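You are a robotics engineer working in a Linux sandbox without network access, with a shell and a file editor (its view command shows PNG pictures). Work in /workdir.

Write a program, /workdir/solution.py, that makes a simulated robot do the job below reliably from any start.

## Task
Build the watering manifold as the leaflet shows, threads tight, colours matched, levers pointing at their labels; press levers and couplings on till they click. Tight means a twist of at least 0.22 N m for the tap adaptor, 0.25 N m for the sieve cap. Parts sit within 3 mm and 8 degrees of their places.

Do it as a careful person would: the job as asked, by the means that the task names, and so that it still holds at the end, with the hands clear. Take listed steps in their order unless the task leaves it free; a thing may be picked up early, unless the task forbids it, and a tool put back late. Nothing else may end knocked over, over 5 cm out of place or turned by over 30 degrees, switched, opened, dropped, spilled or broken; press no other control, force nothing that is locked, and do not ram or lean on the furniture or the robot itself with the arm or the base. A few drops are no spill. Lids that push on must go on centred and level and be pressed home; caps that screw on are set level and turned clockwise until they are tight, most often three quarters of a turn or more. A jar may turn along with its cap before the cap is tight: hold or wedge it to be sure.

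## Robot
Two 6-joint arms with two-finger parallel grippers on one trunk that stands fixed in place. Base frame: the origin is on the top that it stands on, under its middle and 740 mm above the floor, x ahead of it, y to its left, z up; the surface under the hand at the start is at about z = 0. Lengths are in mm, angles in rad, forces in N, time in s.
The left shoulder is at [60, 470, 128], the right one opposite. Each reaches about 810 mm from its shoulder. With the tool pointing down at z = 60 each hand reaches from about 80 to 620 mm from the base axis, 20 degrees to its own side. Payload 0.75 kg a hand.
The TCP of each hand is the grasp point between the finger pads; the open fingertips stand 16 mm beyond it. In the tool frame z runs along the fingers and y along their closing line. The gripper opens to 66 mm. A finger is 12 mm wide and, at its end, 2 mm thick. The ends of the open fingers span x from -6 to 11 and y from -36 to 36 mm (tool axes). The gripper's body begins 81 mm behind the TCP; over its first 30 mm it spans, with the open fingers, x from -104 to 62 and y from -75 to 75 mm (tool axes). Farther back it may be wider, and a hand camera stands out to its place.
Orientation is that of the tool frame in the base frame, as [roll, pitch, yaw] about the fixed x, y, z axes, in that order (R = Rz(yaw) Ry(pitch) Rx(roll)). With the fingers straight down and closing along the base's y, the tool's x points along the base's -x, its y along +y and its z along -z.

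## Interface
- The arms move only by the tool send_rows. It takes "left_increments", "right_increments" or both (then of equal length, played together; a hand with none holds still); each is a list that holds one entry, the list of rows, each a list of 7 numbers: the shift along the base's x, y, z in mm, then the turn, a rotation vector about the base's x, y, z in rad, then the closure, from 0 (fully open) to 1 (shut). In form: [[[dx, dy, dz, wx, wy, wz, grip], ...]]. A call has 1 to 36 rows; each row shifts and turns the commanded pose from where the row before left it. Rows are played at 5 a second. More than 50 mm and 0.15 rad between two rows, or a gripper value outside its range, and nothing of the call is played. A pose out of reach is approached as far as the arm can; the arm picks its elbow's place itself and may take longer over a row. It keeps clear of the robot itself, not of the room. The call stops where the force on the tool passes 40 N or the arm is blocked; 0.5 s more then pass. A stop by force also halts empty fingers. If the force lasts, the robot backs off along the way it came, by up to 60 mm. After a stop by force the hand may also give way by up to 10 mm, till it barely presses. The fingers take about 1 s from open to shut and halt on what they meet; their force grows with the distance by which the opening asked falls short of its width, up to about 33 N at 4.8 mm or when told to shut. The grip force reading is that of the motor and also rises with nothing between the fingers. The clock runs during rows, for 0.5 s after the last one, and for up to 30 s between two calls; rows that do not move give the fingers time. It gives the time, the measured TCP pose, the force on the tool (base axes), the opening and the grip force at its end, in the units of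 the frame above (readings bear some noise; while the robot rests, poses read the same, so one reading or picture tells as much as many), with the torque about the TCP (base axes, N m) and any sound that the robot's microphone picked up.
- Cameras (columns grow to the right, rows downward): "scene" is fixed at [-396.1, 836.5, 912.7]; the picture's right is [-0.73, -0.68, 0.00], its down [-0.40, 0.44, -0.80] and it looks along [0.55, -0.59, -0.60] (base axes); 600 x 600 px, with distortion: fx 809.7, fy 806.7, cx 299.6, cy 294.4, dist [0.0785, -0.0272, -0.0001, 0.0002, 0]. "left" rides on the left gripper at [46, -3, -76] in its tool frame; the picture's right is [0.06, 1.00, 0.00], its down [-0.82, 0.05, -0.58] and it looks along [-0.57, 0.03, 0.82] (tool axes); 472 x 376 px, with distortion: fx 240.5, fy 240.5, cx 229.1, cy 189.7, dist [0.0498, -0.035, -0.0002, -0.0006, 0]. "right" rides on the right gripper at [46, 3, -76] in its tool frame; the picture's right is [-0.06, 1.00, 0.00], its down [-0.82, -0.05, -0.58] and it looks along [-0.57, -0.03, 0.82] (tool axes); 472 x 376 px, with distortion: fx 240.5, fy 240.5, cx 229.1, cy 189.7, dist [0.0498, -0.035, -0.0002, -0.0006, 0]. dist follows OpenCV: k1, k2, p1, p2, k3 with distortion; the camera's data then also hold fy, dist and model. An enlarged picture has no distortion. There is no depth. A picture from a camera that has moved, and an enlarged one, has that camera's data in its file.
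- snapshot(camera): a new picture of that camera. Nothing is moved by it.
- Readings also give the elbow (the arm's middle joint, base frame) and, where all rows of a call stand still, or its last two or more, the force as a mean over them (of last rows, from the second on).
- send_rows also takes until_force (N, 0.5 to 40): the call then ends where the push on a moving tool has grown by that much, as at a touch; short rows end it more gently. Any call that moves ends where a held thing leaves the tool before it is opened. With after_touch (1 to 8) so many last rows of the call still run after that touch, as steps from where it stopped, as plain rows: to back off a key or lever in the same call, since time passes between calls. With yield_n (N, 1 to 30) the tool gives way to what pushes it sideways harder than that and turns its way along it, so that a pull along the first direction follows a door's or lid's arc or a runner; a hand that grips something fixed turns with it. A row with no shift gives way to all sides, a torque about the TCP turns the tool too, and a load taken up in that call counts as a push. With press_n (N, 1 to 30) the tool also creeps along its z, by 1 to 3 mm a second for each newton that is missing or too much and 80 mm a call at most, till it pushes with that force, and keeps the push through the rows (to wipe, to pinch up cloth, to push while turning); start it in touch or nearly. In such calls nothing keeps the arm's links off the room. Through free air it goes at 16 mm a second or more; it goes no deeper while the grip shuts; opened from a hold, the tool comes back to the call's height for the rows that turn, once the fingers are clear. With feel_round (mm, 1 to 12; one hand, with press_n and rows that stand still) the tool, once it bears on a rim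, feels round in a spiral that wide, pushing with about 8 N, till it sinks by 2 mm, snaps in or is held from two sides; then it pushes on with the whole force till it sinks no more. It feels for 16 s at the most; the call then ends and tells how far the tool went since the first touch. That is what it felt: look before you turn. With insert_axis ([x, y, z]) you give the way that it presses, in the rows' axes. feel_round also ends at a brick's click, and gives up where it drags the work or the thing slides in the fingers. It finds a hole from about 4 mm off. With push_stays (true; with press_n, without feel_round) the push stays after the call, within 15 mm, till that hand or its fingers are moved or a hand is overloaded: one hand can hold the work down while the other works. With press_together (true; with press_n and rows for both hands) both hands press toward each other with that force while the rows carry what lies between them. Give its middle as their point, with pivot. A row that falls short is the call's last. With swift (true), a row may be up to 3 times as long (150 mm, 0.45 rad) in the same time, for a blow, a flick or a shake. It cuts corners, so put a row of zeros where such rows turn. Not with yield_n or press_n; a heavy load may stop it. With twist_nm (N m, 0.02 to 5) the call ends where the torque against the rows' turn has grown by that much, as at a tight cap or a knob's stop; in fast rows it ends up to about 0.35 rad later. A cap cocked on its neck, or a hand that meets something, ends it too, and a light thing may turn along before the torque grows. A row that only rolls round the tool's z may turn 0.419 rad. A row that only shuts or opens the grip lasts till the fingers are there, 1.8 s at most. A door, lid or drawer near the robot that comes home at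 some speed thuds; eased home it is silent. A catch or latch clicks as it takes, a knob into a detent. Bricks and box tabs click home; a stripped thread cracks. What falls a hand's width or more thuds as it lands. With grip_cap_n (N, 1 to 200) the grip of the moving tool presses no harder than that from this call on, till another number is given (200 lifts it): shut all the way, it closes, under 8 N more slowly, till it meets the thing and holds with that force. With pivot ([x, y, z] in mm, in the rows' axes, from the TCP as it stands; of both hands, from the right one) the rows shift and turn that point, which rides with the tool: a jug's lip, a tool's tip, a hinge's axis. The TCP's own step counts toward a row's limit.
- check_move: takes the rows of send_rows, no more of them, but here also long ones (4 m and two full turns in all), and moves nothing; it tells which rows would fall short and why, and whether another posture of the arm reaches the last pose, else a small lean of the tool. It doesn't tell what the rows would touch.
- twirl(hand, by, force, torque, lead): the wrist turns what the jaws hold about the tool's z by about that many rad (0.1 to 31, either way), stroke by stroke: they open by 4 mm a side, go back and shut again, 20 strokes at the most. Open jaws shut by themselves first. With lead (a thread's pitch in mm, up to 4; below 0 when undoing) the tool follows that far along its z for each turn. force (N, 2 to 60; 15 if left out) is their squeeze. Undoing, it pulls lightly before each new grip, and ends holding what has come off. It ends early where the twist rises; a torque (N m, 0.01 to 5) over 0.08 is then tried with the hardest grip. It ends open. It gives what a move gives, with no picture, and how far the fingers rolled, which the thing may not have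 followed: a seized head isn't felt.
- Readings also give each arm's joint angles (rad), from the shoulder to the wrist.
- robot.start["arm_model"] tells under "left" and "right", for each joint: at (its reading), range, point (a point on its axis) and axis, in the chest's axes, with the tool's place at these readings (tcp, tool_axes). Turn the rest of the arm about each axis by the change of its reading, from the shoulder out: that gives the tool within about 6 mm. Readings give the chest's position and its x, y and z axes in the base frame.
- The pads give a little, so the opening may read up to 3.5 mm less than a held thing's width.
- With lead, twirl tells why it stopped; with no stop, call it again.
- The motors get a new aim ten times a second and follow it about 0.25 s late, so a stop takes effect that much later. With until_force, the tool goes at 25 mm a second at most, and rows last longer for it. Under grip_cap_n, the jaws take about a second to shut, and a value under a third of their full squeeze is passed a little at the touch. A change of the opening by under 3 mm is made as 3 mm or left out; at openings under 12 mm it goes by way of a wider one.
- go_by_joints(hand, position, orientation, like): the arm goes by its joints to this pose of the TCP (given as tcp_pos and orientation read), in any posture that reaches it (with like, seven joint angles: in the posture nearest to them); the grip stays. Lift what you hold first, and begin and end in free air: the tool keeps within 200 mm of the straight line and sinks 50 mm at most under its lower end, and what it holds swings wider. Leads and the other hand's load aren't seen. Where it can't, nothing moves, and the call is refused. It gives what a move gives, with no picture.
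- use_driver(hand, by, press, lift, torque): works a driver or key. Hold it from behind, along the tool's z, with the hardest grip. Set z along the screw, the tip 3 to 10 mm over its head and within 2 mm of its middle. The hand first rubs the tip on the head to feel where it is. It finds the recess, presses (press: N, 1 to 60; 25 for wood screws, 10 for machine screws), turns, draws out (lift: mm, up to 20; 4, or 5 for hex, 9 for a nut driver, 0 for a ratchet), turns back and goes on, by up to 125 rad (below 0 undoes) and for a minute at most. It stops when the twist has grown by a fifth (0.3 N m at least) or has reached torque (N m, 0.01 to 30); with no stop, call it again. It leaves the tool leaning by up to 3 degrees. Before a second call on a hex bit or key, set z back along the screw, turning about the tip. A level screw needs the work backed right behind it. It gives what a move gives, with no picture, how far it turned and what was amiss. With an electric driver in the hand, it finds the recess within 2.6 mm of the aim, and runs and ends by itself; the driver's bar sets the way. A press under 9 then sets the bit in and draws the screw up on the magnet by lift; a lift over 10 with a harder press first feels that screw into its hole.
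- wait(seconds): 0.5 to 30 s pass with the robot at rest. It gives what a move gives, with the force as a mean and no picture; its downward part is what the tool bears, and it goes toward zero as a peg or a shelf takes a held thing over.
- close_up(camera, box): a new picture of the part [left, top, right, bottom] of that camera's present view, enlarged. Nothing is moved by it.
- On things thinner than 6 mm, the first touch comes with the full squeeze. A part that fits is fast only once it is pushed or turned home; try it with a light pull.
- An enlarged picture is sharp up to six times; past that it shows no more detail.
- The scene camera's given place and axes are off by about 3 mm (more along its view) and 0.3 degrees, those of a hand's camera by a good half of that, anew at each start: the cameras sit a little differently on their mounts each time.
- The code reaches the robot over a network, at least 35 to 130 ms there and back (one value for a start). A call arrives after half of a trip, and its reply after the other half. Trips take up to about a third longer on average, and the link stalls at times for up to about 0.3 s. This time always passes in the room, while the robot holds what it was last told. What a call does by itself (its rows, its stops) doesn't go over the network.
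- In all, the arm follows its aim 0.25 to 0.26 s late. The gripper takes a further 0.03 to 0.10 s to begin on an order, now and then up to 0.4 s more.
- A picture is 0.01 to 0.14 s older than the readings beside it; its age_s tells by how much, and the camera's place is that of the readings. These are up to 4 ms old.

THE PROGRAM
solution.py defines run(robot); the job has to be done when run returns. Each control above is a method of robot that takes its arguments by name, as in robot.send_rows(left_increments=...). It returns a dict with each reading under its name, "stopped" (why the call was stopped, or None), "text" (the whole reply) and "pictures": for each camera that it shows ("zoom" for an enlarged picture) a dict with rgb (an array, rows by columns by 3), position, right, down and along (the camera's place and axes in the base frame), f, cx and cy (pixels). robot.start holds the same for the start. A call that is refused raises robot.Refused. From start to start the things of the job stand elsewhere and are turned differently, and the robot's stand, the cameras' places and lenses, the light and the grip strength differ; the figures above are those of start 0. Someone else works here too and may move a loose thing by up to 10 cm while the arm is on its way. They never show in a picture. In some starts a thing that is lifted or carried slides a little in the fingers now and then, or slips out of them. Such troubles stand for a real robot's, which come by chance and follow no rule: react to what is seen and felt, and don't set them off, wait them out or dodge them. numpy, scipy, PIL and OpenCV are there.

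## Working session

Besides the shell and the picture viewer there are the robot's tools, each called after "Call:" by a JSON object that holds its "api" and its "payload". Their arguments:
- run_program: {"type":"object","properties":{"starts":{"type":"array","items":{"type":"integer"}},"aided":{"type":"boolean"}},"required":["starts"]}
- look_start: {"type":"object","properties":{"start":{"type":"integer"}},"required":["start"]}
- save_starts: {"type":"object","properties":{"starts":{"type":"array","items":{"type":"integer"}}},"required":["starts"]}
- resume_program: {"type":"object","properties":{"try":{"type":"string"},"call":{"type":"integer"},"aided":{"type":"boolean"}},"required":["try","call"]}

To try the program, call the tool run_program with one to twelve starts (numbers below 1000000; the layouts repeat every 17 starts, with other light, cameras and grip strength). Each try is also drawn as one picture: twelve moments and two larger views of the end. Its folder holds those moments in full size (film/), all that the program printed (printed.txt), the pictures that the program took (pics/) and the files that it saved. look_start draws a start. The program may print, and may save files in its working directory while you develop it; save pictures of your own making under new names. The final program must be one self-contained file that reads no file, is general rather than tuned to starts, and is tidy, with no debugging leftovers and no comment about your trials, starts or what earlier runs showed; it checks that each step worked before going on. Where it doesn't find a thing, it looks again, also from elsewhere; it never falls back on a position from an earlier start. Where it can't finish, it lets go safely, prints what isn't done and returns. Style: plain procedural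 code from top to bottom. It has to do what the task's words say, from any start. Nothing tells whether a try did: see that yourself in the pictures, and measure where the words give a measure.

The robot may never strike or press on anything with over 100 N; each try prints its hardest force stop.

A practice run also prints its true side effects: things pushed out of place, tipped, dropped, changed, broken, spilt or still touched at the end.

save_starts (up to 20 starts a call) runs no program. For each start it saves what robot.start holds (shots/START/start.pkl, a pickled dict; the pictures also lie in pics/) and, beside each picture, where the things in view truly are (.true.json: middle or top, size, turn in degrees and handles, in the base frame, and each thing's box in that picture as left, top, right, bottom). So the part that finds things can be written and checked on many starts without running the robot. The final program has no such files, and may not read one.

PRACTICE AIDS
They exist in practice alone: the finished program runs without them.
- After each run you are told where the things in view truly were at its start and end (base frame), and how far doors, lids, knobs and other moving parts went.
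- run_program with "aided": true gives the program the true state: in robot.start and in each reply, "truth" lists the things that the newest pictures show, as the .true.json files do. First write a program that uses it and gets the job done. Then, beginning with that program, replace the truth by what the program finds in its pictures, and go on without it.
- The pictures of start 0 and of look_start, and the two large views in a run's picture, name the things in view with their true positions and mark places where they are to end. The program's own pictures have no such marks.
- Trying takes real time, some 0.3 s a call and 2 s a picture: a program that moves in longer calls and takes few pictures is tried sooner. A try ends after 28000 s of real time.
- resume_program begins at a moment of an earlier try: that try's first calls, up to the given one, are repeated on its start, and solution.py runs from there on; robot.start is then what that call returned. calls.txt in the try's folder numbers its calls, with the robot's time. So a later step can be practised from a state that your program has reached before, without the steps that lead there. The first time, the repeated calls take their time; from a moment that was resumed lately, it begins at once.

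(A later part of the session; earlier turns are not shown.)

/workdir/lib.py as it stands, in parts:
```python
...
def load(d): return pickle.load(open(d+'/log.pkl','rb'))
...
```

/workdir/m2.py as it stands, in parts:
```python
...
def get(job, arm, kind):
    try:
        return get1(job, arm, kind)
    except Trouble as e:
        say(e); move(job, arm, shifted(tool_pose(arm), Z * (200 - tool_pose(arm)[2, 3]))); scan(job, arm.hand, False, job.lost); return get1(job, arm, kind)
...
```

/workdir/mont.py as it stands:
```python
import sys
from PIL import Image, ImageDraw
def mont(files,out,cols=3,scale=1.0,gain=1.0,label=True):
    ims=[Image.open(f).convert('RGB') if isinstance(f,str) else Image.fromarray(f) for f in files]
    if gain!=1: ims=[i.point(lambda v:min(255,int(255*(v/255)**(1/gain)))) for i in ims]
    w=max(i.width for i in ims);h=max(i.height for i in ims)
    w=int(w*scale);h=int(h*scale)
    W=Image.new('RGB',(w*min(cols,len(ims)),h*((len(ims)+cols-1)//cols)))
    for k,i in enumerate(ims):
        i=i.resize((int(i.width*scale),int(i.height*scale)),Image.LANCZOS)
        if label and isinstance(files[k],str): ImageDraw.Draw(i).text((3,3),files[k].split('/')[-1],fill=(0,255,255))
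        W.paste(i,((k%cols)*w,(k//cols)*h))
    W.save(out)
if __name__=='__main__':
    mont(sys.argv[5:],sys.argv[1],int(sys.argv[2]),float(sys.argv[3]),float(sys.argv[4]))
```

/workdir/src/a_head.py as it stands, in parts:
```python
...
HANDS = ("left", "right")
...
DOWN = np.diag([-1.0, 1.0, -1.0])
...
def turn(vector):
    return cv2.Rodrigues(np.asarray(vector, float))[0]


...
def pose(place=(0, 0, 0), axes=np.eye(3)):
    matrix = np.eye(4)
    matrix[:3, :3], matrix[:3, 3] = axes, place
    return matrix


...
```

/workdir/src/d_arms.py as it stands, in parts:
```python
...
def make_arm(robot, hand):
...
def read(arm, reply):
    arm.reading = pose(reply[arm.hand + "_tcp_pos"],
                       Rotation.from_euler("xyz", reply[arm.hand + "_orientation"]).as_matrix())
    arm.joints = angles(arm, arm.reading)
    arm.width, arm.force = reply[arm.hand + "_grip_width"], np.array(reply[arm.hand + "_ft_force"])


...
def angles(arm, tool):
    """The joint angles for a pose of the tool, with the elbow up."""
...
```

```bash
cd /workdir; cut -c1-150 runs/012_start6/printed.txt | awk 'NR>10' | grep -v "board\|in hand" | sed 's/lead6//; s/  */ /g' | cut -c1-125 | awk '{c++; if ($0 !~ / R / || c%3==0) print}' | head -170
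```

```text
[84 103s] down 28 [ 0.43 0.07 -26.77] [349.14 233.54 103.65] tilt [-3.14 -0.15] lead [-3.31 7.22 10.98 4.76 -9.04 -7.09] F [ 
[89 105s] check 0.49 [ -1.09 176.98 51.09] [ 0.01 -0. 1. ]
[104 123s] picked cap [536.55 550.07 47.09] tilt [-3.03 -0.37] lead [-1.35 -8. 0.26 2.13 -1.75 0.58] F [ 0.9 0.9 -3.3] w 52.5
[109 129s] moved [ 0.91 -1.37 24.08] [348.5 232.25 125.76] tilt [4.1 1.66] lead [ 1.5 8. 5.5 -2.5 -2. 2.5] F [ 0.3 -1. 1.8] w
[113 131s] moved [-0.06 -0.84 8.31] [347.86 232.71 110. ] tilt [ 4.21 -1.41] lead [ 1.5 8. 4.75 -2.5 1.5 2.5 ] F [ 0.7 -0.8 1
[115 133s] settled [0.11 0.38 3.86] [348.03 233.93 105.55] tilt [-3.1 -3.26] lead [-1.5 -8. 2.63 2.32 2. -2.5 ] F [ 1. -0.3 -
[116 134s] down 4 [-0.03 0.32 -3.52] [347.89 233.87 98.17] tilt [ 3.1 -2.72] lead [-2.19 11.77 2.15 2.65 1.7 -5.94] F [ 1.4 -
[117 134s] []
[119 136s] R -0.441 5.3 [-0.04 0.1 -3.69] [-0.07, -0.15, 0.04] [ 1. -1.1 6.9] [] []
[125 140s] R 0.192 11.9 [-0.13 0.02 -3.88] [0.03, 0.03, 0.1] [ 1. -1.1 8.5] [] []
[131 144s] R 1.099 5.2 [-0.14 0.21 -4.16] [-0.07, -0.33, 0.06] [ 2.3 -1.7 7. ] [] []
[137 147s] R 1.476 7.7 [-0.23 0.23 -4.25] [-0.31, -0.31, 0.05] [-1.3 0.2 6. ] [] []
[143 151s] R 2.377 6.9 [-0.32 0.43 -4.54] [0.15, 0.08, 0.03] [ 0.1 -1.2 12.7] [] []
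[146 161s] back [347.4 233.18 96.89] tilt [ 1.3 -1.69] lead [ 0.95 2.2 -3.93 2.11 6.79 -8.69] F [-0.3 -0.2 0.2] w 64.3
[148 163s] regrip [347.9 233.68 96.6 ] tilt [1.19 0.24] lead [ 1.5 8. -5.5 0.57 2. 2.16] F [-2.3 0.4 3.1] w 52.8
[150 165s] R -1.994 5.8 [-0.13 0.11 -5.28] [0.09, 0.02, 0.04] [ 2.6 -2.6 8.6] [] []
[156 169s] R -1.092 4.5 [-0.35 0.28 -5.58] [0.35, 0.07, -0.01] [ 2. -2.1 9.4] [] []
[162 173s] R -0.197 8.6 [-0.33 0.6 -5.58] [0.34, -0.05, 0.05] [ 3.3 -3.3 8.8] [] []
[168 177s] R 0.701 11.0 [-0.14 0.89 -5.86] [0.13, 0.02, 0.08] [ 2. -1.1 7.5] [] []
[174 181s] R 1.597 15.1 [ 0.28 0.61 -6.18] [0.05, 0.03, 0.04] [ 1.2 -1.1 7. ] [] []
[180 184s] R 1.713 18.5 [ 0.28 0.52 -6.28] [-0.01, 0.07, 0.03] [ 0.5 -0.3 8.9] [] []
[186 186s] R 1.840 11.6 [ 0.28 0.52 -6.27] [0.01, 0.12, 0.06] [ 1.5 -0.8 8.4] [] []
[192 190s] R 2.211 20.8 [ 0.39 0.33 -6.38] [0.03, 0.11, 0.07] [ 1.1 -0.2 8.1] [] []
[199 202s] back [347.59 233.97 95.53] tilt [-1.78 1.23] lead [-0.52 1.2 -0.41 3.12 -3.24 -8.93] F [-0.4 -0.6 0.8] w 64.6
[200 203s] regrip [347.6 233.97 95.51] tilt [-0.58 0.52] lead [-0.42 2.01 -1.55 2.5 -1.53 -2.5 ] F [-0.4 -1.2 1.7] w 51.8
[204 205s] R -1.973 13.8 [-0.33 0.4 -6.46] [0.0, -0.07, 0.09] [0.8 0. 8.5] [] []
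[210 209s] R -1.586 6.6 [-0.33 0.4 -6.58] [-0.16, -0.41, 0.05] [ 1.1 -0.8 7.8] [] []
[216 213s] R -0.683 3.1 [-0.25 0.57 -7.15] [0.0, -0.04, 0.07] [ 1.3 -2.7 5.6] [] []
[222 217s] R 0.211 9.6 [-0.21 0.52 -7.48] [0.21, 0.1, 0.05] [ 2.9 -1.5 11.5] [] []
[228 220s] R 0.843 17.4 [-0.1 0.34 -7.48] [-0.01, 0.3, 0.04] [ 2.2 -1.9 10.1] [] []
[234 223s] R 0.961 18.9 [-0.1 0.33 -7.49] [0.1, 0.28, 0.05] [ 4.1 -1.9 8.7] [] []
[240 226s] R 1.080 19.9 [-0.1 0.34 -7.58] [0.12, 0.23, 0.06] [ 2.7 -2.6 9.3] [] []
[246 229s] R 1.202 18.4 [-0.1 0.34 -7.59] [0.12, 0.29, 0.04] [ 1.8 -2.5 8.9] [] []
[252 232s] R 1.320 20.1 [-0.1 0.33 -7.58] [0.15, 0.24, 0.05] [ 3.5 -3.2 10. ] [] []
[258 235s] R 1.437 23.3 [-0.09 0.35 -7.7 ] [-0.13, 0.01, 0.05] [0.6 0. 8.3] [] []
[264 238s] R 1.566 14.5 [-0.1 0.34 -7.69] [-0.1, -0.05, 0.06] [ 1.2 -1.4 9.1] [] []
[270 240s] R 1.681 19.5 [-0.01 0.32 -7.8 ] [-0.07, -0.01, 0.07] [ 2. -1.7 8.9] [] []
[276 244s] R 2.332 8.2 [-0.01 0.31 -7.91] [0.27, 0.08, 0.06] [ 3.8 -3. 5.8] [] []
[279 254s] back [348.38 234.22 93.36] tilt [ 0.33 -4.83] lead [-3.36 0.17 -1.76 3.69 3.95 -9.66] F [ 0.4 0.8 -0.7] w 64.0
[282 257s] regrip [347.94 233.43 92.33] tilt [0.42 6.87] lead [ 1.5 3.89 -3.02 -2.5 -1.17 2.5 ] F [-2.4 1.9 0.2] w 52.2
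[284 258s] R -2.020 19.2 [-0.09 -0.14 -9.55] [-0.07, -0.4, 0.05] [ 0.6 -2.1 5.5] [] []
[290 261s] R -1.893 11.9 [-0.09 -0.16 -9.64] [0.0, -0.33, 0.03] [ 2.6 -2. 8.3] [] []
[296 264s] R -1.519 18.4 [-0.09 -0.06 -9.75] [-0.11, 0.0, 0.07] [-0.5 -0.3 9.6] [] []
[302 267s] R -1.402 21.7 [-0.19 -0.15 -9.84] [-0.2, -0.04, 0.07] [ 0.7 0.2 10.2] [] []
[308 270s] R -1.285 24.2 [-0.19 -0.15 -9.83] [-0.18, -0.05, 0.04] [ 0.7 -0.7 6.6] [] []
[314 273s] R -1.155 14.2 [-0.29 -0.15 -9.83] [-0.12, -0.05, 0.08] [0.1 0.3 7.5] [] []
[320 276s] R -1.041 20.0 [-0.09 0.15 -9.54] [-0.07, -0.06, 0.06] [ 0.7 -0.7 7.6] [] []
[326 279s] R -0.914 13.7 [-0.09 0.25 -9.53] [0.32, 0.33, 0.02] [ 3.9 -1.4 12.2] [] []
[332 282s] R -0.799 17.8 [-0.18 0.17 -9.55] [-0.08, 0.02, 0.1] [ 2.2 -0.2 8.7] [] []
[338 284s] R -0.679 18.1 [-0.17 0.27 -9.67] [0.0, -0.01, 0.05] [ 2.4 -0.9 7.8] [] []
[344 287s] R -0.560 19.5 [-0.28 0.26 -9.66] [-0.05, 0.04, 0.14] [ 1.7 -1.1 7.7] [] []
[350 290s] R -0.433 12.7 [-0.28 0.36 -9.76] [0.17, -0.32, 0.07] [ 0.9 -0.6 5.3] [] []
[356 293s] R -0.317 16.8 [-0.27 0.37 -9.77] [0.54, 0.04, 0.05] [ 3.3 -2.6 11.2] [] []
[362 296s] R -0.192 11.7 [-0.29 0.45 -9.87] [0.46, 0.09, 0.14] [ 0.4 -0.4 13.2] [] []
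[365 302s] back [347.03 233.6 91.85] tilt [-2.8 5.34] lead [ 1.33 -0.76 1.13 1.05 -2.75 -3.59] F [ 1.4 -0.5 -0.5] w 64.0
[368 306s] regrip [347.69 233.44 91.8 ] tilt [-2.87 -2.07] lead [ 0.26 -8. 5.29 1.24 -1.95 -2.29] F [ 0.3 -0.3 0.5] w 52.2
[370 307s] R -1.992 3.7 [ -0.32 -0.02 -10.19] [0.07, 0.07, 0.03] [ 0.2 -0.6 9.5] [] []
[376 311s] R -1.099 10.7 [ -0.51 0.5 -10.58] [0.19, 0.09, 0.07] [ 0.8 -0.1 9.9] [] []
[382 315s] R -0.194 6.0 [ -0.42 0.78 -10.88] [0.09, 0.01, 0.04] [ 1. -1.3 7.8] [] []
[388 319s] R 0.704 8.2 [ -0.1 0.51 -11.08] [0.09, 0.28, 0.03] [ 1.4 -0.9 8.2] [] []
[394 323s] R 1.597 15.5 [ 0. 0.32 -11.38] [0.38, 0.37, 0.06] [ 2. -2.4 7.3] [] []
[400 326s] R 1.703 29.2 [ 0.1 0.31 -11.39] [0.26, 0.31, 0.21] [ 0.6 -0.3 9.9] [] []
[406 329s] R 1.806 45.7 [ 0.09 0.31 -11.47] [0.22, 0.08, 0.34] [-0.7 -1.1 7.6] [] []
[412 332s] R 1.908 63.9 [ -0.11 0.2 -11.47] [0.06, 0.0, 0.52] [ 1.2 -1.2 9.9] [] []
[418 334s] R 2.013 79.4 [ 0.07 0.17 -11.66] [0.08, 0.14, 0.63] [ 0.6 -1.9 9.1] [] []
[424 337s] R 2.125 87.3 [ 0.06 0.26 -11.87] [0.08, 0.16, 0.75] [ 1.3 -1.8 10. ] [] []
[430 340s] R 2.239 92.8 [ 0.36 0.44 -12.07] [0.09, 0.17, 0.76] [ 0.5 -2.8 9. ] [] []
[436 343s] []
[441 346s] check 0.65 [ -0.8 176.62 72.19] [0.01 0.01 1. ]
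[453 362s] picked valve [393.59 394.85 57.55] tilt [-1.74 -4.77] lead [-0.65 -8. -5.5 2.3 2. -2.31] F [-0.5 -2. -3.6] w 19.5
[458 368s] moved [ 0.47 0.23 20.93] [348.63 153.91 115.28] tilt [4.26 6.21] lead [ 0.76 7.27 5.5 -2.5 -2. 2.5 ] F [-0.1 -0.6 
[462 369s] moved [-1.1 -1.22 6.99] [346.74 152.33 101.65] tilt [-4.78 -4.74] lead [ 1.5 6.64 4. 2.5 1.16 -2.5 ] F [ 0.9 -0.3 
[466 373s] settled [0.02 0.19 3.91] [347.85 153.74 98.57] tilt [-2.86 1.49] lead [-1.5 -8. 5.5 2.5 -2. -2.5] F [ 3.2 -3.9 0.8
[467 375s] down 12 [ 0.1 0.59 -9.45] [347.93 154.14 85.21] tilt [ 7.09 -4.36] lead [-1.37 17.09 0.73 -0.19 1.68 7.96] F [ 0.2
[472 377s] check 0.99 [-0.43 97.74 51.37] [-0. -0. 1.]
[486 392s] picked adaptor [259.3 449.37 48.6 ] tilt [-4.61 2.47] lead [ 1.18 -8. -5.5 -0.44 2. 2.5 ] F [ 1. 0.4 -2.8] w 35.8
[491 398s] moved [-0.12 1.2 17.28] [348.82 154.63 102.7 ] tilt [-2.98 3.45] lead [-1.5 5.43 -0.17 -2.35 1.68 -2.5 ] F [0.3 0.
[495 399s] moved [ 0.06 -0.51 5.8 ] [348.86 153.23 90.82] tilt [-7.02 7.41] lead [-0.89 -2.11 5.5 -2. -2. -1.76] F [0.9 0.2 1
[497 401s] settled [-0.2 0.21 1.83] [348.61 153.95 86.86] tilt [-1.06 6.53] lead [ 1.5 -8. -5.5 -1.34 2. -1.13] F [ 1.2 -0.6 
[498 402s] down 3 [-0.6 0.18 -2.33] [348.21 153.92 82.7 ] tilt [-0.72 0.67] lead [ 1.79 9.86 5.07 -2.42 -4.4 -3.62] F [ 1.6 -
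[499 402s] [{'name': 'tap adaptor', 'centre': [358.0, 155.0, 85.0], 'size': [38.0, 38.0, 43.0], 'yaw': 105.0, 'tilt': 0, 'foo
[503 405s] R -0.285 5.9 [-0.8 -0.12 -2.54] [0.44, -0.09, 0.07] [ 3.5 -4.1 5.5] [(85.0, 71.0)] []
[509 409s] R 0.621 0.1 [-1.11 -0.34 -2.84] [0.21, -0.22, 0.02] [ 4. -5. 8.1] [(84.0, 19.0)] []
[515 414s] R 1.516 4.5 [-1.61 -0.03 -3.28] [0.06, -0.17, 0.04] [ 0.8 -1.9 6.9] [(84.0, -32.0)] []
[521 418s] R 2.414 7.4 [-1.78 0.39 -3.57] [0.09, -0.08, 0.02] [ 1.7 -1.5 6.4] [(84.0, -84.0)] []
[524 427s] back [347.23 155.84 81.5 ] tilt [-3.48 10.86] lead [-0.95 0.66 -0.87 -4.07 -3.56 -1.93] F [ 1.5 -2.1 1.3] w 47.7
[529 432s] regrip [347.62 154.12 80.73] tilt [-2.61 2.43] lead [ 1.5 -7.17 2.41 2.18 -2. -0.26] F [ 2.9 -4.6 -0.4] w 35.8
[531 433s] R -2.000 10.0 [-1.21 0.45 -4.62] [0.08, -0.07, 0.04] [ 0.7 -3. 5.4] [(84.0, -100.0)] []
[537 437s] R -1.098 8.0 [-1.21 0.35 -5.01] [0.28, 0.08, 0.03] [ 2.3 -2.4 5.3] [(83.0, -152.0)] []
[543 441s] R -0.198 8.0 [-1.2 0.27 -5.32] [0.14, 0.07, 0.07] [ 1.4 -1.4 5.1] [(83.0, 157.0)] []
[549 445s] R 0.701 8.8 [-1.18 0.18 -5.61] [0.21, 0.08, 0.01] [ 2.1 -2.8 4.7] [(83.0, 105.0)] []
[555 449s] R 1.597 13.5 [-1.16 0.2 -5.91] [0.01, -0.05, 0.01] [-0.3 -0.8 4.8] [(83.0, 53.0)] []
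[561 453s] R 1.978 12.0 [-1.17 0.2 -6. ] [0.0, -0.27, 0.06] [-1.3 1.7 5.4] [(83.0, 31.0)] []
[568 465s] back [348.11 154.51 79.62] tilt [-2.59 2.45] lead [-2.57 0.63 1.62 2.36 -3.53 -7.74] F [ 1. -0.2 0.7] w 47.7
[570 467s] regrip [347.03 152.02 79.47] tilt [-2.4 -3.72] lead [ 1.5 7.35 -4.77 2.5 -0.15 -2.5 ] F [-4.8 3.5 1.7] w 35.8
[574 470s] R -1.702 12.0 [-2.68 -1.22 -5.79] [-0.12, -0.31, 0.02] [-2.1 1.3 9.2] [(82.0, -32.0)] []
[580 474s] R -0.800 10.2 [-3.12 0.54 -6.02] [0.1, 0.0, 0.1] [-0.7 0.7 12.9] [(82.0, -83.0)] []
[586 478s] R 0.106 4.3 [-2.02 1.95 -6.2 ] [0.13, -0.26, 0.06] [-4.1 2.8 6.3] [(82.0, -135.0)] []
[592 482s] R 1.003 7.2 [-0.21 1.95 -6.45] [-0.07, -0.19, 0.04] [-2. 0.8 7.8] [(81.0, 174.0)] []
[598 486s] R 1.897 13.1 [ 0.6 0.66 -7. ] [0.35, 0.13, 0.09] [ 2. -3.8 6.1] [(81.0, 123.0)] []
[604 489s] R 2.017 13.0 [ 0.8 0.56 -7.01] [0.3, 0.13, 0.07] [ 2.4 -4.3 5.8] [(81.0, 116.0)] []
[610 492s] R 2.399 11.0 [ 0.8 -0.04 -7.13] [0.38, 0.03, 0.02] [ 2.7 -3.9 5.1] [(81.0, 94.0)] []
[613 502s] back [350.47 155.26 78.54] tilt [-4.51 3.61] lead [-4.1 0.07 2.22 1.33 -6.14 -8.26] F [ 0.5 -0.8 -0.4] w 47.7
[620 509s] regrip [348.03 154.81 77.49] tilt [-0.21 1.82] lead [-0.6 8. -5.5 -1.51 2. 2.12] F [-2. 2.5 -0.7] w 35.8
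[622 510s] R -2.008 7.1 [-0.59 1.06 -7.7 ] [0.16, -0.19, 0.01] [ 2.3 -0.1 -0.7] [(81.0, 79.0)] []
[628 514s] R -1.103 1.9 [ 0.04 0.2 -7.85] [-0.05, -0.22, 0.04] [ 1.6 -1.6 0.1] [(81.0, 28.0)] []
[634 518s] R -0.208 6.6 [-0.34 -0.47 -8.28] [0.14, -0.33, 0.05] [ 1.9 -2.1 1.6] [(80.0, -24.0)] []
[640 522s] R 0.686 12.9 [-0.78 -0.79 -8.25] [-0.19, -0.55, 0.07] [-0.9 -0.1 3.4] [(80.0, -76.0)] []
[646 525s] R 0.804 14.7 [-0.97 -0.78 -8.24] [-0.03, -0.55, 0.03] [ 0.3 -0.7 3.3] [(80.0, -82.0)] []
[652 528s] R 0.925 13.6 [-1.06 -0.76 -8.22] [-0.15, -0.64, 0.04] [ 1.5 -2.4 0.8] [(80.0, -90.0)] []
[658 531s] R 1.044 15.4 [-1.15 -0.65 -8.33] [-0.21, -0.64, 0.04] [-2.1 1.2 1.6] [(80.0, -97.0)] []
[664 534s] R 1.426 12.7 [-1.54 -0.64 -8.63] [0.29, -0.1, 0.04] [ 3.4 -3.9 7.1] [(80.0, -119.0)] []
[670 537s] R 1.541 18.3 [-1.63 -0.54 -8.65] [-0.13, -0.29, 0.04] [ 0.3 -0.5 4.2] [(80.0, -126.0)] []
[676 540s] R 1.667 12.4 [-1.64 -0.45 -8.76] [0.02, -0.28, 0.01] [ 1.5 -2.2 7.9] [(80.0, -133.0)] []
[682 543s] R 1.778 21.1 [-1.73 -0.35 -8.81] [0.16, 0.12, 0.08] [ 2.6 -2. 7.5] [(80.0, -140.0)] []
[688 546s] R 1.903 15.8 [-1.74 -0.36 -8.79] [0.05, -0.13, 0.01] [ 0.8 -1. 8.6] [(80.0, -147.0)] []
[694 549s] R 2.029 9.6 [-1.73 -0.25 -8.81] [0.29, -0.09, 0.06] [ 1.4 -3.2 5.7] [(80.0, -154.0)] []
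[699 559s] back [346.93 151.16 79.19] tilt [-13.56 13.51] lead [ -3.72 -6.35 16.57 13.8 -8.72 -17.24] F [ 2.4 -2.2 -0.1] w 47
[702 562s] regrip [347.7 154.29 79.29] tilt [-2.81 -2.43] lead [ 0.72 -1.56 -5.2 0.28 2. -0.32] F [ 1.5 -2.1 -0.5] w 36.2
[708 566s] R -1.368 -3.3 [-0.86 0.48 -6.15] [0.39, 0.05, 0.01] [ 2.4 -4. 2. ] [(79.0, 138.0)] []
[714 570s] R -0.764 32.3 [-0.88 0.37 -6.4 ] [0.43, -0.16, 0.37] [ 2.2 -2.6 2.3] [(79.0, 103.0)] []
[720 573s] R -0.647 35.2 [-0.9 0.35 -6.35] [0.48, -0.2, 0.43] [ 0.1 -3.5 4.1] [(79.0, 97.0)] []
[726 576s] R -0.535 43.8 [-0.91 0.34 -6.42] [-0.06, -0.08, 0.49] [ 0.3 -2. 1.5] [(79.0, 90.0)] []
[732 578s] R -0.431 59.6 [-0.91 0.35 -6.41] [0.32, -0.05, 0.58] [ 1.2 -2.8 4. ] [(79.0, 85.0)] []
[738 581s] R -0.316 64.1 [-1.2 0.46 -6.4 ] [0.2, -0.17, 0.62] [-0.4 -2. 6.2] [(79.0, 79.0)] []
[742 583s] [{'name': 'tap adaptor', 'centre': [358.0, 155.0, 79.0], 'size': [38.0, 38.0, 43.0], 'yaw': 77.0, 'tilt': 0, 'foot
[747 586s] check 0.75 [-0.4 98.09 56.68] [ 0. -0. 1.]
[749 589s] end; cpu 24
```

```bash
cd /workdir; export OMP_NUM_THREADS=1 OPENBLAS_NUM_THREADS=1; cat > t.py <<'E'
from lib import *
import sys
for d in sys.argv[1:]:
  log=load(d);st=log[0][2]
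  robot=SimpleNamespace(start=st)
  for h in HANDS:
    arm=make_arm(robot,h);C=pose(arm.reading[:3,3],DOWN);out=[]
    for n,(name,kw,r,_) in enumerate(log):
        if name=='send_rows' and h+'_increments' in kw:
            for row in kw[h+'_increments'][0]: C=pose(C[:3,3]+row[:3],turn(row[3:6])@C[:3,:3])
            read(arm,r);out.append((n,C,arm.joints,arm.reading))
            if r['stopped']: print('stop',n);break
    if len(out)<10: continue
    def res(p): return np.array([angles(arm,pose(C[:3,3]+p[:3],C[:3,:3]@turn(p[3:6])))-q for n,C,q,_ in out[:45]])*1000
    s=least_squares(lambda p:(res(p)-p[6:]).ravel(),np.zeros(12),x_scale=[1]*3+[.01]*3+[1]*6)
    print(d,h,'start',make_arm(robot,h).reading[:3,3],'offset',s.x, 'rms',(res(s.x)-s.x[6:]).std(0))
    p=s.x
    if len(out)>200:
      for n,C,q,R in out[::12]: print(n,((angles(arm,pose(C[:3,3]+p[:3],C[:3,:3]@turn(p[3:6])))-q)*1000-p[6:]).round(0),q.round(2))
E
python3 t.py runs/012_start6 runs/011_start6 $(ls -d runs/00[89]_start*)
```

```text
runs/012_start6 left start [272.7 225.8 317. ] offset [ -1.378   0.547   5.349   0.002  -0.003   0.028   0.915 -12.561  -9.913  -0.913   4.374  27.877] rms [3.598 8.198 7.434 3.086 4.998 5.027]
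2 [ -3.   6.  -1.  -4.  -5. -12.] [-1.17  0.31  0.98  0.    1.86 -1.16]
31 [ 1. -8. -0. -1. -2. -3.] [-0.88  0.11  1.27  0.01  1.7  -1.02]
61 [-5.  2. -2.  5. -1. -4.] [-1.13 -0.22  2.48  0.    0.84 -1.18]
80 [-1. -5. -6. -3. -1. -2.] [-0.69  0.08  1.78  0.01  1.23 -0.73]
97 [-1.  6. -8.  5.  4. -1.] [0.17 0.56 1.46 0.01 1.07 0.12]
116 [ 2. 13.  3.  1.  1.  2.] [-0.69  0.11  1.86  0.01  1.1  -0.73]
140 [ 2. 11. 17.  0. -7. 13.] [-0.69  0.12  1.86  0.01  1.11  2.07]
159 [ 2. 15. 11.  1.  3. 14.] [-0.69  0.12  1.86  0.    1.1  -0.5 ]
183 [ 2. 12. 15. -1. -1. 22.] [-0.69  0.12  1.86  0.01  1.1   1.79]
203 [ 3. 12. 14. -1. -2. 20.] [-0.69  0.12  1.86  0.    1.1  -1.97]
227 [ 4. 13. 13. -3.  1. 20.] [-0.69  0.12  1.87  0.01  1.1   0.84]
251 [ 3. 13. 14. -1. -0. 22.] [-0.69  0.12  1.87  0.01  1.1   1.32]
275 [ 2. 13. 13.  0.  1. 11.] [-0.69  0.12  1.87  0.01  1.09  2.33]
293 [ 2. 10. 17. -3. -4. 21.] [-0.69  0.13  1.87  0.01  1.09 -1.56]
317 [ 1.  9. 17. -1. -5. 16.] [-0.69  0.13  1.86  0.01  1.1  -1.08]
341 [ 2. 10. 16. -5. -4. 24.] [-0.69  0.13  1.87  0.01  1.09 -0.6 ]
364 [ 1. -3.  5.  1. -5.  5.] [-0.69  0.13  1.87  0.01  1.09 -0.19]
383 [ 2. 13. 12.  1. -1. 13.] [-0.69  0.13  1.87  0.    1.09  0.11]
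407 [ 4. 12. 14. -3. -1. 65.] [-0.69  0.13  1.87  0.01  1.09  1.84]
431 [ -2.  13.  12.   6.   2. 102.] [-0.68  0.13  1.87 -0.    1.08  2.28]
451 [  3. -11.  -4.   2.   2.  10.] [-0.22  0.15  2.09  0.    0.85 -0.26]
473 [  4. -20.   1.  -4.  -5.  11.] [-0.84  0.25  1.56  0.01  1.27 -0.89]
491 [-1.  8.  4. -4. -1.  8.] [-0.83  0.28  1.6   0.01  1.2  -0.88]
514 [ 4. 10. 11. -0.  7. 17.] [-0.83  0.31  1.64  0.    1.14  1.52]
530 [ 3.  9. 12.  2.  2. 20.] [-0.83  0.31  1.65  0.    1.13 -2.  ]
554 [ 5. 11.  9. -2.  7. 20.] [-0.83  0.31  1.65  0.01  1.13  1.6 ]
573 [ 9.  7. 16.  5. -5. 21.] [-0.84  0.31  1.65  0.    1.13 -1.7 ]
597 [ 3. 11.  9. -0.  9. 22.] [-0.83  0.31  1.65  0.01  1.13  1.9 ]
616 [ -7. -24.   1.   6.  -3.   3.] [-0.83  0.31  1.65  0.01  1.12 -2.3 ]
635 [  3.   1.  11. -10.   6.  23.] [-0.83  0.32  1.64  0.    1.14  0.09]
659 [ 4.  3.  8. -8.  8. 21.] [-0.84  0.33  1.63  0.01  1.15  1.08]
683 [ 0.  7.  2.  1. 13. 14.] [-0.84  0.32  1.64  0.01  1.13  1.82]
702 [  0. -20.   6.  11.  -9.   2.] [-0.83  0.31  1.65  0.    1.12 -2.27]
725 [ 5. -1. 16. -3. -2. 73.] [-0.82  0.31  1.64 -0.01  1.13 -0.54]
runs/011_start6 left start [272.7 225.8 317. ] offset [ -0.594   1.032   4.994   0.002  -0.003   0.032   0.852 -12.241  -7.443   0.276   2.134  32.074] rms [3.563 9.219 7.82  3.251 6.119 4.654]
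runs/008_start0 left start [337.4 102.  245.8] offset [ -0.196   2.577   7.289   0.002  -0.001   0.031   1.239 -19.764 -10.439  -1.773   5.544  25.439] rms [ 4.134 13.05   7.898  4.639  4.551  4.943]
runs/008_start0 right start [ 314.4 -160.1  278.5] offset [ -1.479  -0.29    4.381  -0.     -0.001  -0.018   2.878 -15.313   3.158   1.454  -6.632 -14.77 ] rms [ 3.4   11.224 10.831  4.684  5.851  4.88 ]
runs/008_start5 left start [310.1 168.8 246.7] offset [  1.29    1.094   1.994  -0.002  -0.001  -0.003   3.779 -12.546  -1.948  -0.762  -8.098  -4.186] rms [ 2.838 11.116  8.331  3.671  4.67   4.632]
runs/008_start5 right start [ 265.6 -113.4  285.6] offset [   0.917   -0.136    8.381   -0.004   -0.001   -0.161   -0.07   -11.061  -17.179    1.373    5.938 -151.969] rms [ 3.02  17.069 17.833  3.908  9.505  5.09 ]
runs/008_start7 left start [328.1 466.7 278.1] offset [  1.687   1.922   1.567  -0.     -0.003   0.022   5.907 -13.616   1.401   0.633  -7.667  32.219] rms [ 3.91  10.321  8.522  3.197  6.263  5.326]
runs/008_start7 right start [ 395.4 -469.3  203.3] offset [ -0.899   3.81   -5.996   0.005  -0.      0.059   7.986  -3.193   3.095  -1.876 -19.692  68.989] rms [ 4.59  15.044 26.115  4.738 21.125  6.23 ]
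runs/008_start9 left start [355.9 298.5 269.3] offset [ -3.933  -0.438   2.374  -0.003   0.002   0.018  -3.687 -21.829   4.773  -0.294  -5.34   12.148] rms [ 2.593 11.426  8.705  4.08   6.664  5.227]
runs/008_start9 right start [287.4 -29.8 245.2] offset [ -1.733  -1.735   8.077  -0.004  -0.      0.028  -1.222 -14.505  -4.33   -0.241  -5.392  30.594] rms [ 3.299 11.601  8.882  3.991  5.062  4.417]
runs/009_start4 left start [269.  104.6 285. ] offset [ -0.296   0.744  -0.517   0.002  -0.003  -0.084   0.307 -18.732  23.594   0.499 -28.079 -90.159] rms [ 2.862 10.099  7.287  4.221  4.111  4.528]
runs/009_start4 right start [ 308.6 -171.3  246.7] offset [  1.496  -1.117   5.49   -0.002  -0.003   0.061  -5.738 -13.169  -4.435   1.095  -2.612  59.17 ] rms [ 3.332  9.629 10.059  3.365  4.505  4.711]
runs/009_start6 left start [272.7 225.8 317. ] offset [ -0.358   1.473   4.027   0.     -0.003   0.036   1.991 -12.541  -4.849  -0.484  -0.395  35.855] rms [3.424 8.124 6.979 3.17  4.742 5.021]
runs/009_start6 right start [287.1 -27.4 245. ] offset [  1.7    -0.808   2.742  -0.007  -0.001  -0.076  -4.481 -16.666  17.43    1.207 -24.794 -76.549] rms [ 3.021 10.738  8.135  3.504  3.366  7.769]
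```

```bash
cd /workdir; export OMP_NUM_THREADS=1; python3 - <<'E'
import pickle,glob,collections
keys=collections.Counter();stops=collections.Counter()
for f in glob.glob('runs/*/log.pkl'):
    for e in pickle.load(open(f,'rb')):
        r=e[2]
        keys.update(r.keys())
        if r.get('stopped'): stops[r['stopped'][:150]]+=1
print(keys);print(stops)
log=pickle.load(open('runs/012_start6/log.pkl','rb'))
print(log[730][2]['text'])
E
head -12 runs/012_start6/printed.txt | cut -c1-200; grep -n "sound\|heard" -r runs/*/calls.txt | head -5
```

```text
Counter({'stopped': 2284, 'text': 2284, 'pictures': 2284, 'time': 1134, 'left_tcp_pos': 1134, 'left_orientation': 1134, 'left_ft_force': 1134, 'left_moment': 1134, 'left_grip_width': 1134, 'left_gripper_force': 1134, 'left_joint angles': 1134, 'left_elbow': 1134, 'right_tcp_pos': 1134, 'right_orientation': 1134, 'right_ft_force': 1134, 'right_moment': 1134, 'right_grip_width': 1134, 'right_gripper_force': 1134, 'right_joint angles': 1134, 'right_elbow': 1134, 'chest position': 1134, 'chest axes': 1134, 'truth': 912, "left joints allow a turn about the tool's z of": 857, '0.98 times; it has an f, cx and cy of its own': 405, '2.02 times; it has an f, cx and cy of its own': 306, "right joints allow a turn about the tool's z of": 252, 'taken': 82, 'left_mean force': 57, 'right_mean force': 57, '3.00 times; it has an f, cx and cy of its own': 24, 'arm_model': 20, '3.01 times; it has an f, cx and cy of its own': 18, '6.00 times; it has an f, cx and cy of its own': 18, '5.99 times; it has an f, cx and cy of its own': 15, '1.35 times; it has an f, cx and cy of its own': 15, '3.05 times; it has an f, cx and cy of its own': 14, '3.02 times; it has an f, cx and cy of its own': 12, '5.98 times; it has an f, cx and cy of its own': 11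, '3.03 times; it has an f, cx and cy of its own': 10, '2.99 times; it has an f, cx and cy of its own': 6, '6.02 times; it has an f, cx and cy of its own': 5, '2.22 times; it has an f, cx and cy of its own': 5, '1.70 times; it has an f, cx and cy of its own': 5, '6.01 times; it has an f, cx and cy of its own': 5, '3.04 times; it has an f, cx and cy of its own': 4, '2.21 times; it has an f, cx and cy of its own': 4, '1.53 times; it has an f, cx and cy of its own': 4, '3.59 times; it has an f, cx and cy of its own': 4, 'fingers rolled': 4, 'strokes': 4, '3.32 times; it has an f, cx and cy of its own': 3, '4.95 times; it has an f, cx and cy of its own': 3, '4.18 times; it has an f, cx and cy of its own': 3, '3.06 times; it has an f, cx and cy of its own': 3, '2.75 times; it has an f, cx and cy of its own': 3, '3.18 times; it has an f, cx and cy of its own': 3, '6.04 times; it has an f, cx and cy of its own': 3, '6.03 times; it has an f, cx and cy of its own': 3, '5.36 times; it has an f, cx and cy of its own': 2, '4.25 times; it has an f, cx and cy of its own': 2, '4.66 times; it has an f, cx and cy of its own': 2, '3.33 times; it has an f, cx and cy of its own': 2, '5.59 times; it has an f, cx and cy of its own': 2, '4.26 times; it has an f, cx and cy of its own': 2, '3.60 times; it has an f, cx and cy of its own': 2, '1.87 times; it has an f, cx and cy of its own': 2, '1.66 times; it has an f, cx and cy of its own': 2, '2.55 times; it has an f, cx and cy of its own': 2, '2.57 times; it has an f, cx and cy of its own': 2, '1.90 times; it has an f, cx and cy of its own': 2, '5.30 times; it has an f, cx and cy of its own': 2, '4.33 times; it has an f, cx and cy of its own': 2, '3.57 times; it has an f, cx and cy of its own': 2, '1.74 times; it has an f, cx and cy of its own':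 2, '2.31 times; it has an f, cx and cy of its own': 2, '1.02 times; it has an f, cx and cy of its own': 2, '3.39 times; it has an f, cx and cy of its own': 2, '5.66 times; it has an f, cx and cy of its own': 2, '3.40 times; it has an f, cx and cy of its own': 2, '5.20 times; it has an f, cx and cy of its own': 2, '5.97 times; it has an f, cx and cy of its own': 2, '4.44 times; it has an f, cx and cy of its own': 2, '3.63 times; it has an f, cx and cy of its own': 2, '3.76 times; it has an f, cx and cy of its own': 2, '5.43 times; it has an f, cx and cy of its own': 2, '4.83 times; it has an f, cx and cy of its own': 2, '5.02 times; it has an f, cx and cy of its own': 2, '5.42 times; it has an f, cx and cy of its own': 2, '5.06 times; it has an f, cx and cy of its own': 1, '4.42 times; it has an f, cx and cy of its own': 1, '2.56 times; it has an f, cx and cy of its own': 1, '3.20 times; it has an f, cx and cy of its own': 1, '2.07 times; it has an f, cx and cy of its own': 1, '1.81 times; it has an f, cx and cy of its own': 1, '2.76 times; it has an f, cx and cy of its own': 1, '2.41 times; it has an f, cx and cy of its own': 1, '2.89 times; it has an f, cx and cy of its own': 1, '1.52 times; it has an f, cx and cy of its own': 1, '1.89 times; it has an f, cx and cy of its own': 1, '1.73 times; it has an f, cx and cy of its own': 1, '3.56 times; it has an f, cx and cy of its own': 1, '1.72 times; it has an f, cx and cy of its own': 1, '1.85 times; it has an f, cx and cy of its own': 1, '2.73 times; it has an f, cx and cy of its own': 1, '2.32 times; it has an f, cx and cy of its own': 1, '1.80 times; it has an f, cx and cy of its own': 1, '1.71 times; it has an f, cx and cy of its own': 1, '1.60 times; it has an f, cx and cy of its own': 1, '1.83 times; it has an f, cx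 and cy of its own': 1, '2.48 times; it has an f, cx and cy of its own': 1, 'right hand out of reach, approached as far as the arm can': 1, '3.29 times; it has an f, cx and cy of its own': 1, '4.90 times; it has an f, cx and cy of its own': 1, '4.65 times; it has an f, cx and cy of its own': 1, '3.36 times; it has an f, cx and cy of its own': 1, '5.09 times; it has an f, cx and cy of its own': 1, '1.82 times; it has an f, cx and cy of its own': 1, '1.75 times; it has an f, cx and cy of its own': 1, '2.71 times; it has an f, cx and cy of its own': 1, '2.39 times; it has an f, cx and cy of its own': 1, '2.88 times; it has an f, cx and cy of its own': 1, '1.54 times; it has an f, cx and cy of its own': 1, '1.56 times; it has an f, cx and cy of its own': 1, '1.92 times; it has an f, cx and cy of its own': 1, '2.53 times; it has an f, cx and cy of its own': 1, '2.54 times; it has an f, cx and cy of its own': 1, '3.10 times; it has an f, cx and cy of its own': 1, '1.77 times; it has an f, cx and cy of its own': 1, '1.78 times; it has an f, cx and cy of its own': 1, '2.65 times; it has an f, cx and cy of its own': 1, '1.64 times; it has an f, cx and cy of its own': 1, '1.49 times; it has an f, cx and cy of its own': 1, '1.58 times; it has an f, cx and cy of its own': 1, '3.31 times; it has an f, cx and cy of its own': 1, '4.29 times; it has an f, cx and cy of its own': 1, '5.12 times; it has an f, cx and cy of its own': 1, '2.11 times; it has an f, cx and cy of its own': 1, '2.70 times; it has an f, cx and cy of its own': 1, '2.43 times; it has an f, cx and cy of its own': 1, '2.91 times; it has an f, cx and cy of its own': 1, '2.72 times; it has an f, cx and cy of its own': 1, '3.28 times; it has an f, cx and cy of its own': 1, 'stops so far': 1, 'stopped in row 8 (left hand)':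 1, '2.78 times; it has an f, cx and cy of its own': 1, '1.01 times; it has an f, cx and cy of its own': 1, '3.16 times; it has an f, cx and cy of its own': 1, '4.71 times; it has an f, cx and cy of its own': 1, '4.82 times; it has an f, cx and cy of its own': 1, '5.08 times; it has an f, cx and cy of its own': 1, '5.55 times; it has an f, cx and cy of its own': 1, '3.46 times; it has an f, cx and cy of its own': 1, '4.89 times; it has an f, cx and cy of its own': 1, '6.09 times; it has an f, cx and cy of its own': 1, '4.23 times; it has an f, cx and cy of its own': 1, '4.78 times; it has an f, cx and cy of its own': 1, '5.21 times; it has an f, cx and cy of its own': 1, '5.57 times; it has an f, cx and cy of its own': 1, '5.35 times; it has an f, cx and cy of its own': 1, '4.28 times; it has an f, cx and cy of its own': 1, '5.37 times; it has an f, cx and cy of its own': 1, '4.02 times; it has an f, cx and cy of its own': 1, '5.65 times; it has an f, cx and cy of its own': 1, '5.13 times; it has an f, cx and cy of its own': 1, '4.52 times; it has an f, cx and cy of its own': 1, '4.56 times; it has an f, cx and cy of its own': 1, '3.25 times; it has an f, cx and cy of its own': 1, '3.43 times; it has an f, cx and cy of its own': 1, '3.42 times; it has an f, cx and cy of its own': 1, '4.40 times; it has an f, cx and cy of its own': 1, '3.38 times; it has an f, cx and cy of its own': 1, '5.51 times; it has an f, cx and cy of its own': 1, '4.39 times; it has an f, cx and cy of its own': 1, '3.50 times; it has an f, cx and cy of its own': 1, '5.50 times; it has an f, cx and cy of its own': 1, '3.35 times; it has an f, cx and cy of its own': 1, '4.06 times; it has an f, cx and cy of its own': 1, '4.64 times; it has an f, cx and cy of its own': 1, '5.03 times; it has an f, cx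 and cy of its own': 1, '4.37 times; it has an f, cx and cy of its own': 1, '4.94 times; it has an f, cx and cy of its own': 1, '5.07 times; it has an f, cx and cy of its own': 1, '3.23 times; it has an f, cx and cy of its own': 1, '3.37 times; it has an f, cx and cy of its own': 1, '3.09 times; it has an f, cx and cy of its own': 1})
Counter({'the twist at the wrist rose to the torque asked for': 1, 'the grip shut on nothing': 1, 'the jaws are shut, and hold nothing': 1, 'stopped in row 8 (left hand): the force on the tool passed its limit at 42 N (the readings are from after the stop); the commanded pose is now the mea': 1})
2.02 times; it has an f, cx and cy of its own
[53 69s] [('lever', 'red'), ('lever', 'orange'), ('coupling', 'red'), ('coupling', 'yellow'), ('coupling', 'blue')]
[68 89s] picked sieve [156.36 265.24  74.99] tilt [2.9  1.01] lead [-1.31 -3.03 -5.5  -0.75  2.   -2.5 ] F [ 0.  -0.5 -3.7] w 29.4
[68 89s]   in hand [ 0.23  0.51 49.05] [ 0. -0. -1.]
[70 92s]   in hand [ 0.53  0.63 48.97] [ 0. -0. -1.]
[72 92s]   board 0.85 [ 0.41 -0.36  0.87] 0.91 [ 0.47 -0.25  0.52]
[73 93s]  moved [ 1.21 -0.69 20.41] [350.17 233.05 150.2 ] tilt [-1.43  7.05] lead [ 1.5   0.38  5.5  -2.49 -2.    2.5 ] F [ 1.  -1.4  1.6] w 29.4
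[74 93s]   in hand [ 0.34  0.9  49.47] [-0. -0. -1.]
[76 93s]   board 0.88 [ 0.41 -0.15  0.61] 0.88 [ 0.41 -0.24  0.65]
[77 95s]  moved [0.4  1.42 5.57] [349.11 234.89 135.99] tilt [-3.49  5.77] lead [-0.91  3.69  2.63 -2.5  -1.17  0.52] F [ 0.1 -0.5  1.7] w 29.4
[83 101s]  settled [ 0.4  -0.68  6.29] [349.11 232.79 136.71] tilt [-1.14 -3.2 ] lead [ 0.53 -8.   -0.44  0.93 -1.46 -0.99] F [-1.7  2.2 -2.4] w 29.4
[84 103s]  down 28 [  0.43   0.07 -26.77] [349.14 233.54 103.65] tilt [-3.14 -0.15] lead [-3.31  7.22 10.98  4.76 -9.04 -7.09] F [ 0.7 -0.1  2.2] w 29.4
[88 105s]   board 0.57 [ 0.6  -0.45  0.91] 0.68 [ 0.66 -0.53  0.72]
```

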